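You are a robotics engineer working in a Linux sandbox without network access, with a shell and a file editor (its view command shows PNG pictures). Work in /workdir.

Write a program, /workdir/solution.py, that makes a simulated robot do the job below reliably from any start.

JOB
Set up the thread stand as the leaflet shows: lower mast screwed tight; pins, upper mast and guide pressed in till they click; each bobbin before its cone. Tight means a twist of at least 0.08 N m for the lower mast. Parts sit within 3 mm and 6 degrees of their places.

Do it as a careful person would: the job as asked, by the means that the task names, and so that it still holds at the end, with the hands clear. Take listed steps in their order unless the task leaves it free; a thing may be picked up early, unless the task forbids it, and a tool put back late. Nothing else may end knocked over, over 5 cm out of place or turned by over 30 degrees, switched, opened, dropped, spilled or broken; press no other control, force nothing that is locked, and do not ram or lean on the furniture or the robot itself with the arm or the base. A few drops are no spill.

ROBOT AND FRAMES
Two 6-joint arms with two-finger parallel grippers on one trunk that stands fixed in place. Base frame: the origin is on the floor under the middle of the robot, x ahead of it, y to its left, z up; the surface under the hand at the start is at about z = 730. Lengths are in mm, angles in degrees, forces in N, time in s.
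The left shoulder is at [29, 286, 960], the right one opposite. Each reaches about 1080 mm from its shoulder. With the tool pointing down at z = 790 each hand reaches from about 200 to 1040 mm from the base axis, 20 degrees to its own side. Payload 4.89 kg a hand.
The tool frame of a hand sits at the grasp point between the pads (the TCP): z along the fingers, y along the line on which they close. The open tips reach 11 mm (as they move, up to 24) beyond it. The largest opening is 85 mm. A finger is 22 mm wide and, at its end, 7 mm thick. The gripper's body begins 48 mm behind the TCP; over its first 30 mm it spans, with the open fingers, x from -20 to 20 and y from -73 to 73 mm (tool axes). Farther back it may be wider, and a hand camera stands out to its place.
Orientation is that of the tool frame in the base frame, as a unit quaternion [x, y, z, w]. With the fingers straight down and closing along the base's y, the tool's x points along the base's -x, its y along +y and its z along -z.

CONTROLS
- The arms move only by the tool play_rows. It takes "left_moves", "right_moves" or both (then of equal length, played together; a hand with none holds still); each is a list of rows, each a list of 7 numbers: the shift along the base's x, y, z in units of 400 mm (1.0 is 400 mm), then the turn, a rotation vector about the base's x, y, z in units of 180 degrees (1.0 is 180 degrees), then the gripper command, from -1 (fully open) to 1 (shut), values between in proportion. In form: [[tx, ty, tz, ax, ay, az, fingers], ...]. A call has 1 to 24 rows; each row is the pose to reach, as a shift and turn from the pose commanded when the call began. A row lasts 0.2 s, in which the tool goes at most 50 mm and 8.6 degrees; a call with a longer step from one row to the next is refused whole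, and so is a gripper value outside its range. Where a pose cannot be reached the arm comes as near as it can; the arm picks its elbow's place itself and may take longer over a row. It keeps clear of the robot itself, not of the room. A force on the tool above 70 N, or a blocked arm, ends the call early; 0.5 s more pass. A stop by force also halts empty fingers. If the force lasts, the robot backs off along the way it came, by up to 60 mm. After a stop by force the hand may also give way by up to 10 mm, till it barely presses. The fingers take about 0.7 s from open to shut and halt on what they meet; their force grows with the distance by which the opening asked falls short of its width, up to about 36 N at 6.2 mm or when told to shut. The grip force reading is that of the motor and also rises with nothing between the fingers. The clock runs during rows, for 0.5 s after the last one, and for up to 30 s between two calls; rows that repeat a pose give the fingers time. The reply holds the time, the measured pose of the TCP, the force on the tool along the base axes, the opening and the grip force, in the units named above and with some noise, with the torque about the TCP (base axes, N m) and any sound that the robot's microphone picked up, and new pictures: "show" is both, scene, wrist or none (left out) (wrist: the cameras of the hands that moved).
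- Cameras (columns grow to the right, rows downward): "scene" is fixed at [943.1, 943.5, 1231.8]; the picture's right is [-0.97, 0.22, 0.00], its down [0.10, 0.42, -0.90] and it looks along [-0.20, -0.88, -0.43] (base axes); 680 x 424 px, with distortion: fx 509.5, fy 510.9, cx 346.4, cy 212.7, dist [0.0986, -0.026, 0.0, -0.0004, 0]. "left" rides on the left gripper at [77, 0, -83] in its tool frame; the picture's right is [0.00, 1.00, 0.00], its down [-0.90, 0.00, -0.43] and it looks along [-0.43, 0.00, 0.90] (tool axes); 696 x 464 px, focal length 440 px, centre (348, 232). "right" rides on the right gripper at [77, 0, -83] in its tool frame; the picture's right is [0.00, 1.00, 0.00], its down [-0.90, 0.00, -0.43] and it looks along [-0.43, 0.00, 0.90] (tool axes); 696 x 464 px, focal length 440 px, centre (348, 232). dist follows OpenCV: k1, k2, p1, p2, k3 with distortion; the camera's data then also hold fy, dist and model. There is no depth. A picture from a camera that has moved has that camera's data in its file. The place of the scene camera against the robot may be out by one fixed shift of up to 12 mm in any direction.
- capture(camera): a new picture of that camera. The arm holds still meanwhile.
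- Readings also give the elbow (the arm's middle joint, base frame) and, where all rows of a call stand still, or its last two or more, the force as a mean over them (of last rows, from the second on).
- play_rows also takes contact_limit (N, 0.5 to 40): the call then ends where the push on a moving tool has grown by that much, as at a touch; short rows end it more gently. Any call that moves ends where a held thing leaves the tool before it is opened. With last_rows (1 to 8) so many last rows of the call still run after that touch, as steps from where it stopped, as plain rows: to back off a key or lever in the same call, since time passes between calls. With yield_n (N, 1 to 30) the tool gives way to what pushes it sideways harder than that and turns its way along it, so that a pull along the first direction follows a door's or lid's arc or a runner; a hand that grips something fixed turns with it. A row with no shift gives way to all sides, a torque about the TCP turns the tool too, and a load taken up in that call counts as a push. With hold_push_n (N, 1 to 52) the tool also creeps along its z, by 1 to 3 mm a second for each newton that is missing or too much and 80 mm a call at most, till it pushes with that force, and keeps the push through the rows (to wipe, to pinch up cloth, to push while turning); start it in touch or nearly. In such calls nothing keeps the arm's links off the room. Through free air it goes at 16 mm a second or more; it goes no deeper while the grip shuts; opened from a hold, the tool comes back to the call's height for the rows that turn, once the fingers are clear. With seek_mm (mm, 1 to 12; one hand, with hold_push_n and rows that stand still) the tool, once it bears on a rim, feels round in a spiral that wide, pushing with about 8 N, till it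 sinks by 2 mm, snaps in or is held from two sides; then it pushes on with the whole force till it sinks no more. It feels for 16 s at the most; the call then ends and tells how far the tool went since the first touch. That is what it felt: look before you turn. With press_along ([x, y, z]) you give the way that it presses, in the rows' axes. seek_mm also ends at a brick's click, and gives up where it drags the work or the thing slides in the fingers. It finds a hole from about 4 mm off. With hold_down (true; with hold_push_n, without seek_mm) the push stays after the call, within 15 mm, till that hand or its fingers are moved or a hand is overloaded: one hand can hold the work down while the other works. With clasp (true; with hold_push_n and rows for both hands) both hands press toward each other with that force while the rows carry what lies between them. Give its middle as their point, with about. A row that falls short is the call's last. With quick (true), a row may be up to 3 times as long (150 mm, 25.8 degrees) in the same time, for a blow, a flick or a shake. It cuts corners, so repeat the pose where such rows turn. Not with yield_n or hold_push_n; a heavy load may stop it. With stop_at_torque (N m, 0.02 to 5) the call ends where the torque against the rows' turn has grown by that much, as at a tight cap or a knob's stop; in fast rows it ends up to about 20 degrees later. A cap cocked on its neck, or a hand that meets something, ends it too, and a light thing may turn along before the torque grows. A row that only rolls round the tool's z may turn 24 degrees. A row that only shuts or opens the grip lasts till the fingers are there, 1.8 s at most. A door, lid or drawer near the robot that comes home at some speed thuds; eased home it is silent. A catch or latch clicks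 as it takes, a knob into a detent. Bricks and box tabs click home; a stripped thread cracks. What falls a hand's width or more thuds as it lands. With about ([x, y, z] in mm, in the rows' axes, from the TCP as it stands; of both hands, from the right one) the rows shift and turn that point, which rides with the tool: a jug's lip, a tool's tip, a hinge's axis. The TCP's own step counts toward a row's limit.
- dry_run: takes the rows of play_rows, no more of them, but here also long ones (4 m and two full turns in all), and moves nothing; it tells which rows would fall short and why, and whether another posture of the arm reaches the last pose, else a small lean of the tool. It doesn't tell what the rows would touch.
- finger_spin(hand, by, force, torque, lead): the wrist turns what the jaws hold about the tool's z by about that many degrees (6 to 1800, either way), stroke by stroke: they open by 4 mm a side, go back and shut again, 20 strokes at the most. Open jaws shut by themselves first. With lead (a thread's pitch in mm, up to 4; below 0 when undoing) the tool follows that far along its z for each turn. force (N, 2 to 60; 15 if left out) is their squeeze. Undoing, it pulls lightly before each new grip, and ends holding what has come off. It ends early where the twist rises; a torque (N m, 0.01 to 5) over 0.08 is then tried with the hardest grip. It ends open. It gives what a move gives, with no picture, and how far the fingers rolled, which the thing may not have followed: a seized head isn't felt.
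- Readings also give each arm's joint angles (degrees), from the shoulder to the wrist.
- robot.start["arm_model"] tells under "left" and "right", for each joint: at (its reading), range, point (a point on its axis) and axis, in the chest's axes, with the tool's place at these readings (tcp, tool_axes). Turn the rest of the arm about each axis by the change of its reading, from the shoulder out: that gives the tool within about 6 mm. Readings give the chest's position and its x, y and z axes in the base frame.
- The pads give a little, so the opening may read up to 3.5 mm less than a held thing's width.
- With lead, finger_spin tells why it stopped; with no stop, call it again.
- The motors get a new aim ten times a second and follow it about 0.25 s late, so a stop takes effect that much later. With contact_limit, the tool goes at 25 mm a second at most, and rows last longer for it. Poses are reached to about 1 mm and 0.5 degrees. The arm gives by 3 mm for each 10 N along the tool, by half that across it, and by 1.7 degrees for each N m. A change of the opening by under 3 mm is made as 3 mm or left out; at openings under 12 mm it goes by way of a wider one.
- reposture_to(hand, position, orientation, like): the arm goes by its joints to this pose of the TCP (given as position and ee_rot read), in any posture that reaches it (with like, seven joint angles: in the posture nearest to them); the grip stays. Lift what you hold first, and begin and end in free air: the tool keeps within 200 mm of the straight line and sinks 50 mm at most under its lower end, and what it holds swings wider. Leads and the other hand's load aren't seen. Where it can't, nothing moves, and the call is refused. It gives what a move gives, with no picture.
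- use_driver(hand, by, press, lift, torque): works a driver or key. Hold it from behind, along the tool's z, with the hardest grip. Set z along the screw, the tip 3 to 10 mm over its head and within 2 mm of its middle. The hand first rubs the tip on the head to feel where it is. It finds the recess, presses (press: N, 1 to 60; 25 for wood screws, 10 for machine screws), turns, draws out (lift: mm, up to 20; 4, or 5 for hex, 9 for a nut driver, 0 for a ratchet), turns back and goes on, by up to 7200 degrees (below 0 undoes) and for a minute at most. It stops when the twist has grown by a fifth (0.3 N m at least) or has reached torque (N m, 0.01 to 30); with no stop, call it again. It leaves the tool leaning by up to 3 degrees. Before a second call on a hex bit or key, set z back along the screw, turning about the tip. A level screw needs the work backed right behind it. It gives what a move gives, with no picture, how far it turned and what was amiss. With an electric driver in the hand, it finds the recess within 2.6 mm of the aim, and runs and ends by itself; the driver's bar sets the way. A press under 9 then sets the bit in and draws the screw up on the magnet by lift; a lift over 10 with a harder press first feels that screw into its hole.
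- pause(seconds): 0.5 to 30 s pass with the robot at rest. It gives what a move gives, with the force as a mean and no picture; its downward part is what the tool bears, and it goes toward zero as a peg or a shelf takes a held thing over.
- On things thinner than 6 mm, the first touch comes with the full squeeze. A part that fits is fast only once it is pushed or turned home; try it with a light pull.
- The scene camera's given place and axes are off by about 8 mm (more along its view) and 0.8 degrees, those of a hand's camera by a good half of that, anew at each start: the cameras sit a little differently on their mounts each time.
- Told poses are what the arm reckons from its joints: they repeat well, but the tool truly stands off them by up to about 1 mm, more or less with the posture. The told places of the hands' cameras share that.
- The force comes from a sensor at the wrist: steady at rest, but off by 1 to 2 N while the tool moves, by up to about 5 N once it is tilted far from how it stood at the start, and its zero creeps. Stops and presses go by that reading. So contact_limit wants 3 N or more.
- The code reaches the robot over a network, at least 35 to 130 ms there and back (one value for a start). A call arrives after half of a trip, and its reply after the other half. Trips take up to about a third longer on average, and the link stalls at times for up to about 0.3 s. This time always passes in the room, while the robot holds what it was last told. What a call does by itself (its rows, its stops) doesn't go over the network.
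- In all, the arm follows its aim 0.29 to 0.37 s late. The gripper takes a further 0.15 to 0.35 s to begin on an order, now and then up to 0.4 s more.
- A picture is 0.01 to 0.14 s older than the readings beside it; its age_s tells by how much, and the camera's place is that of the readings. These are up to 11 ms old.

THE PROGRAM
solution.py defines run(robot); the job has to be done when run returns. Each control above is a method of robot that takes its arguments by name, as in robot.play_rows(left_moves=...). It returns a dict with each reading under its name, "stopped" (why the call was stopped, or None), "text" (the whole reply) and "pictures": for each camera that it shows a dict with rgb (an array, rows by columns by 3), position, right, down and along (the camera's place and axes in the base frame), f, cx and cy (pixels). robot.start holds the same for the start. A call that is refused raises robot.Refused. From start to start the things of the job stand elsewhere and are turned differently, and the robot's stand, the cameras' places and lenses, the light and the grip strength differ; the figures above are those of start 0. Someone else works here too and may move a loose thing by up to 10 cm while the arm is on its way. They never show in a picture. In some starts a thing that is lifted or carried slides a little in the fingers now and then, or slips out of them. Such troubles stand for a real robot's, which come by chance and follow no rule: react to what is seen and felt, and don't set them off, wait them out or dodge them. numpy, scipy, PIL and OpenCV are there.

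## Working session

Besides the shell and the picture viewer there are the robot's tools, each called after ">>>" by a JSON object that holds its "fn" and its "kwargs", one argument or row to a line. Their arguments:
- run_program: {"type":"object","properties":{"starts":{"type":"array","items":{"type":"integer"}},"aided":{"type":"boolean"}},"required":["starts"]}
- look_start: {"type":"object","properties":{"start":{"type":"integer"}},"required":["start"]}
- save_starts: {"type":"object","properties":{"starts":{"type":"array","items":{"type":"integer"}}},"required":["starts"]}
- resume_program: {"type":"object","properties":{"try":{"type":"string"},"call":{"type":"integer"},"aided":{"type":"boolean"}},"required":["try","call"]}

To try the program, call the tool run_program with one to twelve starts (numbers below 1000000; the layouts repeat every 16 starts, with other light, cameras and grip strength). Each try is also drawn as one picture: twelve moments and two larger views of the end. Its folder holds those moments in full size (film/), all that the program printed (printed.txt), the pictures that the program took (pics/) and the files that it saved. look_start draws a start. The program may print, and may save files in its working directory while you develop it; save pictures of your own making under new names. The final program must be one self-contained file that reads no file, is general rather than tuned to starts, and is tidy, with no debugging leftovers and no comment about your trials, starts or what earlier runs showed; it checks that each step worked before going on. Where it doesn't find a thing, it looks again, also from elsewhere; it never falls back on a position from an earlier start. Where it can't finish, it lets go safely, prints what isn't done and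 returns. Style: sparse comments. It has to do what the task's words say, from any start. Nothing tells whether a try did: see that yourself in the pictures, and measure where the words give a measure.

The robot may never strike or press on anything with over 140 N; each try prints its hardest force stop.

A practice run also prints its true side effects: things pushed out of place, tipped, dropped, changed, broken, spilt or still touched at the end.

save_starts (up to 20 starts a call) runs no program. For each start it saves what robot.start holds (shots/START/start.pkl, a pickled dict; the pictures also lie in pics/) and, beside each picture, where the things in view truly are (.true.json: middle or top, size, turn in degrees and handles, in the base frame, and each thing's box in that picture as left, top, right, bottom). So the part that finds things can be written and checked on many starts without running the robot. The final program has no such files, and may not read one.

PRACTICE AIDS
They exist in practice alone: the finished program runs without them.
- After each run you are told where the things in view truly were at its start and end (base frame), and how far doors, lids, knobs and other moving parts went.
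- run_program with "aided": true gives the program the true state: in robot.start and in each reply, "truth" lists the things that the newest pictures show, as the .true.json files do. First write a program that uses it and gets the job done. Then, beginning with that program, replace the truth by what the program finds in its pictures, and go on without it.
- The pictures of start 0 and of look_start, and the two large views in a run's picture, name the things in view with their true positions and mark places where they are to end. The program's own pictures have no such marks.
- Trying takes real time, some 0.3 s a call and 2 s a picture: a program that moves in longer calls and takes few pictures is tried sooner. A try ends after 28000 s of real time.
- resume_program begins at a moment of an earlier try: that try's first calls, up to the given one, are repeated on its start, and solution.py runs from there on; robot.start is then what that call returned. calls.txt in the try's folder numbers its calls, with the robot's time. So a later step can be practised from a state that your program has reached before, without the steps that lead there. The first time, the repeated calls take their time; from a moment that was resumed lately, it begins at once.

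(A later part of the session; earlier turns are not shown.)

```bash
cd /workdir && sed -n 1480,1851p solution.py
```

```text
    def clutter(self, but):
        """All that stands on or round the mat."""
        return furniture(self.mat) + solids_of(self.things(but)) + self.ground()[2:]

    def ease(self, points, part):
        """How well the hands would get at the part at each point: worse near other things, far out or off the mat."""
        room = [clearance(np.c_[points + height * Z, np.full(len(points), radius)][:, None], self.clutter(part))
                for height, radius in ((0, 70), (100, 100))]
        reach = np.min([norm(points - shoulder, axis=1) for shoulder in SHOULDERS.values()], 0)
        off_mat = np.maximum(beyond(self.mat, (400, 135), points), 0)
        return np.minimum(room, 0).sum(0) - 0.4 * np.maximum(reach - 750, 0) - off_mat

    def free_spots(self, part, near):
        points, spots = apply(self.mat, grid(range(-380, 381, 20), range(-120, 121, 20), [0])), []
        for point in points[np.argsort(norm(points - near, axis=1) - 8 * self.ease(points, part))]:
            if len(spots) < 6 and all(norm(point - spot) > 90 for spot in spots + [near]):
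                spots.append(point)
        return spots

    def roomy(self, part, rests):
        shape, solids = part.kind.shape, self.clutter(part)
        return [rest for rest in rests if rest.travel or clearance(shape.balls_at(rest.release)[None], solids)[0] > 15]

    def rests(self, part, near):
        """Free places to put a part down for a while: upright ones first, lying ones last."""
        kind, spots = part.kind, self.free_spots(part, near)
        stands = [moved(aligned(self.mat, Z), spot - self.mat[:3, 3]) for spot in spots]
        if kind.rack:
            filled = [self.rack_at(other.pose) for other in self.parts if other.pose is not None]
            empty = [T for shape, T in self.racks if shape is kind.rack and not any(T is R for R in filled)]
            rests = [Rest(T, T, kind.rack.top) for T in empty]
        else:
            rests = [Rest(T @ spin, T @ spin) for T in stands for spin in SPINS[::6 if kind is GUIDE else 24]]
        if kind.shape.size < 35:
            rim = kind.shape.pieces[0].radii[0]
            on_rim = shift(y=-rim) @ turn(X, 40) @ shift(y=rim)
            rests += [Rest(T, T @ spin @ on_rim, cost=5) for T in stands for spin in SPINS[::6]]
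        if kind is not GUIDE:
            lying = [moved(T, spot) for spot in spots[:4] for T in resting(kind.shape, kind.lying, 90, 0)]
            rests += [Rest(T, T, cost=10) for T in lying]
        return self.roomy(part, rests)

    def last_resorts(self):
        """Places to let the load go just as it hangs, once it or the fingers touch. How it then lies has to be seen."""
        hand, part, T = self.hand, self.hand.load.part, self.hand.load_pose()
        balls = hand.balls(hand.pose[None], load=hand.load.balls())[0]
        foot = np.r_[apply(T, part.kind.shape.middle)[:2], np.min(balls[:, 2] - balls[:, 3])]
        releases = [shift(*spot) @ spin @ moved(T, -foot) for spot in self.free_spots(part, foot) for spin in SPINS[::3]]
        return self.roomy(part, [Rest(None, release) for release in releases])

    def put_down(self, rest):
        part = self.hand.load.part
        self.carry(rest.release, rest.travel)
        self.lower(rest.release, rest.travel, short=0.1)
        self.let_go()
        part.pose = rest.pose

    def get_rid(self):
        """Puts the load down at the first free place that this grip allows without straining the arm."""
        hand = self.hand
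        for rest in self.rests(hand.load.part, hand.pose[:3, 3]) + self.last_resorts():
            tool = self.tool_at(rest.release, rest.travel)
            if tool is not None and posture(hand.side, tool[None])[0] < 0.9:
                with suppress(Lost):
                    self.put_down(rest)
                if not hand.load:
                    return
        raise Lost("there is nowhere to put it down")

    def relays(self, part, place):
        """Rests by way of which the part can get to place, each with its cost and how to take the part there."""
        for rest in self.rests(part, (part.pose[:3, 3] + place[:3, 3]) / 2):
            cost, choice = self.plan([part], rest.release, rest.travel)
            if choice and np.isfinite(onward := self.plan([Part(part.kind, rest.pose)], place, part.kind.travel)[0]):
                yield cost + rest.cost + onward, choice, rest

    def can_take(self, part, without=None):
        """Could the part be lifted at all, were that other part out of the way?"""
        parts, self.parts = self.parts, [other for other in self.parts if other is not without]
        choice = self.plan([part], part.pose, 0)[1]
        self.parts = parts
        return choice is not None

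    def set_aside(self, part):
        """Moves the part to a free place. False if there is no way."""
        for rest in self.rests(part, part.pose[:3, 3]) if self.can_take(part) else ():
            if choice := self.plan([part], rest.release, rest.travel)[1]:
                self.take(*choice)
                self.put_down(rest)
                return True
        return False

    def neighbours(self, part):
        """The loose parts that hem this one in, the worst first."""
        def slack(other):
            swollen = part.kind.shape.balls_at(part.pose)[None] + [0, 0, 0, 100]
            return clearance(swollen, solids_of([(other.kind.shape, other.pose)]))[0] + 100 - 0.7 * other.kind.shape.top

        others = [other for other in self.parts if other.pose is not None and not other.seated and other is not part]
        return sorted((other for other in others if slack(other) < 30), key=slack)

    def free(self, part):
        """Betters the lie of a part that can't be taken to its place: moves it, or what is in the way, or pushes it."""
        near = self.neighbours(part)
        for other in [part] + [other for other in near if self.can_take(part, without=other)]:
            if self.set_aside(other):
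                return True
        return self.shove(part) or any(map(self.set_aside, near))

    def outlets(self, part):
        """Level shifts that bring the part unhindered to where the hands get at it better, the best first."""
        solids = furniture(self.mat) + solids_of(self.things(part)) + self.ground()
        shifts = np.vstack([0 * X] + [length * SPINS[:, :3, 0] for length in (35, 70, 110)])
        balls = part.kind.shape.balls_at(moved(part.pose, 3 * Z))
        steps = np.c_[shifts, np.zeros(len(shifts))][:, None]
        gaps = np.min([clearance(balls + f * steps, solids) for f in np.linspace(0, 1, 12)], 0)
        worth = self.ease(apply(part.pose, part.kind.shape.middle) + shifts, part) - 0.05 * norm(shifts, axis=1)
        return [shifts[i] for i in np.argsort(-worth) if i and worth[i] > worth[0] - 10 and gaps[i] > min(gaps[0] - 1.5, 0)]

    def shoves(self, part):
        """Ways to push the part along the ground with shut fingers: the hand, its first pose and its shift."""
        shape, ground = part.kind.shape, self.ground()
        balls, own = shape.balls_at(part.pose), solids_of([(shape, part.pose)])
        levels = [z for z in np.min(balls[:, 2] - balls[:, 3]) + np.array([2, 10.5, 18]) if z < balls[:, 2].mean() + 2]
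        turns = np.array([shift(z=z + PAD_HALF * np.sin(np.radians(tilt))) @ tool_turn(yaw, tilt) @ shift(z=-fingertip(0))
                          for tilt, z, yaw in grid((0, 15, 30, 45), levels, range(0, 360, 30))])
        for by, along in product(self.outlets(part), (0, 0.4, -0.4, 0.75, -0.75) if shape.size > 35 else (0,)):
            way, point = unit(by), apply(part.pose, shape.middle + along * shape.size * Z) * [1, 1, 0]
            met = balls[abs(np.cross(balls[:, :3] - point, way)[:, 2]) < PAD_HALF + 3]
            for hand, lead in product(self.hands, (12.5, 19)):
                starts = shift(*point - way * (np.max((point - met[:, :3]) @ way, initial=0) + lead)) @ turns
                # Fingers that lean along the push would ride up on the part and jam it.
                starts = starts[(abs(starts[:, :3, 2] @ way + 0.1) < 0.2) & (clearance(hand.balls(starts, 0), own) > 1.5)]
                solids, push = self.obstacles(hand, part), by + 8 * way
                for share, back in ((0, 0), (1, 0), (0.67, 0), (0.33, 0), (0, 35), (0, STAND_OFF)):
                    if len(starts):
                        poses = shift(*share * push) @ starts @ shift(z=-back)
                        at = hand.balls(poses, 0)
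                        clear = (clearance(at, solids) > 2.5) & (clearance(at, ground) > 0.5)
                        starts = starts[clear & (posture(hand.side, poses)[0] < 0.9)]
                if len(starts):
                    yield hand, starts[0], push

    def shove(self, part):
        """Pushes the part some way towards more room, after which it has to be found anew. False if there is no way."""
        for hand, start, push in islice(self.shoves(part), 1):
            self.use(hand)
            hand.fingers = 0
            self.travel(start @ shift(z=-STAND_OFF))
            if not hand.feel(STAND_OFF * start[:3, 2], 5, 5):
                hand.feel(push, 5, 4)
                hand.move(moved(hand.pose, -5 * unit(push)))
            part.pose = None
            hand.back_off()
        return part.pose is None

    def fetch(self, parts, place):
        """Takes up one of the parts so that it can go to place, if need be by way of a rest and a new grip."""
        part, travel = parts[0], parts[0].kind.travel
        _, choice = self.plan(parts, place, travel)
        if not choice and self.can_take(part) and (relays := list(islice(self.relays(part, place), 3))):
            _, choice, rest = min(relays, key=lambda relay: relay[0])
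            self.take(*choice)
            self.put_down(rest)
            _, choice = self.plan(parts, place, travel)
        if not choice:
            raise Lost("it first had to be freed" if self.free(part) else "there is no way to take it")
        self.take(*choice)


# ---------------------------------------------------------------- the job

TIGHT = 0.16    # N m
TRIES = 9


class Job(Handler):
    @property
    def done(self):
        return sum(part.seated for part in self.parts)

    @property
    def clicked(self):
        """Has a click been heard in this step?"""
        return any(hand.clicked for hand in self.hands)

    def loose(self, kind):
        return [part for part in self.parts if part.kind is kind and part.pose is not None and not part.seated]

    def locate(self, part, place, views, play=2.4):
        """Where the views show a part near place, given the play of pins and masts, and how well they bear it out."""
        pivot = part.kind.shape.top - 120
        screens = self.screens(part)
        leans, turns = np.arange(-play, play + 0.1, 1.2), (-3, 0, 3) if part.kind is GUIDE else (0,)
        starts = [place @ shift(z=pivot) @ turn(X, a) @ turn(Y, b) @ turn(Z, c) @ shift(z=-pivot)
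                  for a, b, c in grid(leans, leans, turns)]
        leeway = (0.3, 0.3, 0.3, 1, 1, 1)
        return best_of(fit(part.kind.shape, T, views, leeway, (6, 4, 3, 2), screens, pivot) for T in starts)

    def shows(self, part, place, views):
        """Do the views show the part at place? A pin or mast may lean: what is put on it next draws it upright."""
        T, support = self.locate(part, place, views)
        point = np.zeros(3) if part.kind.rack else part.kind.shape.middle * Z
        turned = abs(wrap(heading(T[:3, 0]) - heading(place[:3, 0]))) if part.kind is GUIDE else 0
        return support > 0.58 and norm(apply(T, point) - apply(place, point)) < 3 and turned < 6

    def lean(self, place, view):
        """How far the top of the pin or mast that stands at place is off its axis."""
        posts = [part for part in self.parts
                 if part.seated and part.kind.click and norm(part.pose[:2, 3] - place[:2, 3]) < 5]
        for post in sorted(posts, key=lambda part: -part.pose[2, 3])[:1]:
            T, support = self.locate(post, post.pose, [view])
            top = post.kind.shape.top * Z
            if support > 0.6:
                return (apply(T, top) - apply(post.pose, top)) * [1, 1, 0]
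        return np.zeros(3)

    def insert(self, seat):
        """Puts the load in its seat and lets go. True if it is home."""
        hand, kind = self.hand, self.hand.load.part.kind
        view = self.carry(self.stand @ seat, kind.travel)
        if self.base_in_view(view) > 0.08 and not self.check_stand(view):
            self.find_stand()
            view = self.carry(self.stand @ seat, kind.travel)
        place = self.stand @ seat
        hand.clicked = False
        left = self.lower(place, kind.travel, self.lean(place, view), kind.thread)
        if kind.click and not hand.clicked:
            if kind is GUIDE:
                self.square(place)
            hand.push_down(left, kind.click)
            left = hand.load_pose()[2, 3] - place[2, 3]
        if left > kind.thread + (6 if kind.click else 4) and not hand.clicked:
            raise Lost(f"it sticks {left:.0f} mm above its seat")
        self.let_go()
        return hand.clicked or not (kind.click or kind.thread)

    def from_above(self, part, height, opening):
        """The best pose of the tool in the part's frame with the fingers straight down and their tips at this height."""
        tools = SPINS @ shift(z=height) @ FINGERS_DOWN @ shift(z=-fingertip(opening))
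        strain, roll, *_ = posture(self.hand.side, part.pose @ tools)
        gap = clearance(self.hand.balls(part.pose @ tools, opening + SPARE), self.obstacles(self.hand, part))
        return tools[np.argmin(abs(roll) / 100 + strain + np.maximum(15 - gap, 0))]

    def tighten(self, part):
        """Grips the lower mast from straight above and screws it down. True once the twist is there."""
        hand = self.hand
        self.grip(part, self.from_above(part, part.kind.hold - part.kind.depth, part.kind.width))
        hand.play(paced(line(hand.aim, hand.aim @ turn(Z, 120)), 10), hold_push_n=5)
        for _ in range(3):
            reply = hand.note(self.robot.finger_spin(hand=hand.side, by=1800, force=20, torque=TIGHT, lead=1.25))
            if reply["stopped"]:
                break
        hand.set_fingers(part.kind.width + SPARE)
        hand.back_off()
        return "torque" in (reply["stopped"] or "")

    def press(self, part):
        """Presses on the part's top with a shut finger's tip. True once it clicks."""
        hand = self.hand
        tool = part.pose @ self.from_above(part, part.kind.shape.top + 12, 0) @ shift(y=3)
        hand.set_fingers(0)
        self.travel(tool)
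        hand.clicked = False
        for force in (28, 38):
            if not hand.clicked:
                hand.push_down(hand.pose[2, 3] - tool[2, 3] + 12, force)
        hand.back_off()
        return hand.clicked

    def do_step(self, kind, seat):
        """One try at a step, going on from wherever the last one ended."""
        if not (self.hand.load or self.loose(kind)):
            raise Lost("it is nowhere in sight")
        self.doubts = []
        part = next((part for part in self.loose(kind) if part.is_at(self.stand @ seat)), None)
        home = self.clicked if kind.click else not kind.thread
        if part is None:
            if not self.hand.load:
                in_the_way = [part for part in self.loose(kind) if beyond(self.stand, (123, 73), [part.pose[:3, 3]]) < 0]
                self.fetch(in_the_way or self.loose(kind), self.stand @ seat)
            part = self.hand.load.part
            home = self.insert(seat)
        part.pose = place = self.stand @ seat
        if not home:
            part.pose = moved(place, kind.thread * Z)
            home = self.tighten(part) if kind.thread else self.press(part)
            part.pose = place
        if not (self.shows(part, place, [self.glance(part)]) or self.shows(part, place, self.look_at(kind, place))):
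            if not (kind.click and home):
                part.pose, self.doubts = None, [(kind.shape, place)]
                raise Lost("it is not seen in its seat")
            print(f"{kind.name}: it has clicked, but may not sit true")
        if not home:
            raise Lost("it isn't tight" if kind.thread else "it hasn't clicked")
        part.seated = True
        for hand in self.hands:
            hand.clicked = False

    def look_at(self, kind, place):
        front, point = heading(self.stand[:3, 1]), apply(place, kind.shape.middle)
        return [view for yaw in (-50, 50) for view in self.look(point, 260, yaw=front + yaw, tilt=10)]

    def recover(self, kind, seat, regrip):
        """After a mishap: lifts the load clear and puts it down if it needs a new grip, or looks for what is missing."""
        hand, place = self.hand, self.stand @ seat
        point = hand.pose[:3, 3] * [1, 1, 0] + self.mat[2, 3] * Z
        at_seat = self.doubts or norm(point[:2] - place[:2, 3]) < 40
        hand.relax()
        if hand.load:
            hand.feel(max(place[2, 3] + kind.travel + 10 - hand.load_pose()[2, 3] if at_seat else 0, 10) * Z, 12, 5)
            if regrip or hand.load.part.kind is not kind or self.tool_at(place, kind.travel) is None:
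                self.get_rid()
                if self.missing():
                    self.search(hand.pose[:3, 3])
            return
        hand.set_fingers(max(hand.opening, kind.width + SPARE))
        for part in [part for part in self.missing() if part.kind is kind and at_seat][:1]:
            views = self.look_at(kind, place)
            T, support = best_of(self.locate(part, moved(place, rise * Z), views, 4.8) for rise in (0, 4, 8))
            if support > 0.58:
                part.pose = place if self.clicked else T
                return
        self.search(point)

    def assemble(self):
        """Takes the steps in their order, each only once the one before it has worked."""
        for kind, seat in STEPS[self.done:]:
            for attempt in range(TRIES):
                try:
                    if attempt:
                        self.recover(kind, shift(*seat), regrip=attempt % 3 == 0)
                    elif self.missing():
                        self.search(self.misses[-1] if self.misses else None)
                    self.do_step(kind, shift(*seat))
                    break
                except Lost as trouble:
                    print(f"{kind.name}: {trouble}")
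            else:
                raise Lost(f"the {kind.name} could not be fitted")

    def withdraw(self):
        """Puts down whatever is held and takes the hand away."""
        if self.hand.load:
            self.hand.relax()
            self.hand.feel(20 * Z, 12, 5)
            self.get_rid()
        elif self.hand.fingers < 1 < self.hand.opening:
            self.hand.back_off()
        self.park(self.hand)


def retried(action, tries):
    for _ in range(tries - 1):
        try:
            return action()
        except Lost as trouble:
            print(f"Trying again: {trouble}")
    return action()


def run(robot):
    job = Job(robot)
    try:
        retried(job.get_bearings, 2)
        job.assemble()
    except Exception as trouble:
        print(f"Stopped: {trouble}. Not done:", ", ".join(kind.name for kind, _ in STEPS[job.done:]))
    try:
        retried(job.withdraw, 3)
    except Lost as trouble:
        print(f"The hand could not be withdrawn: {trouble}")
```

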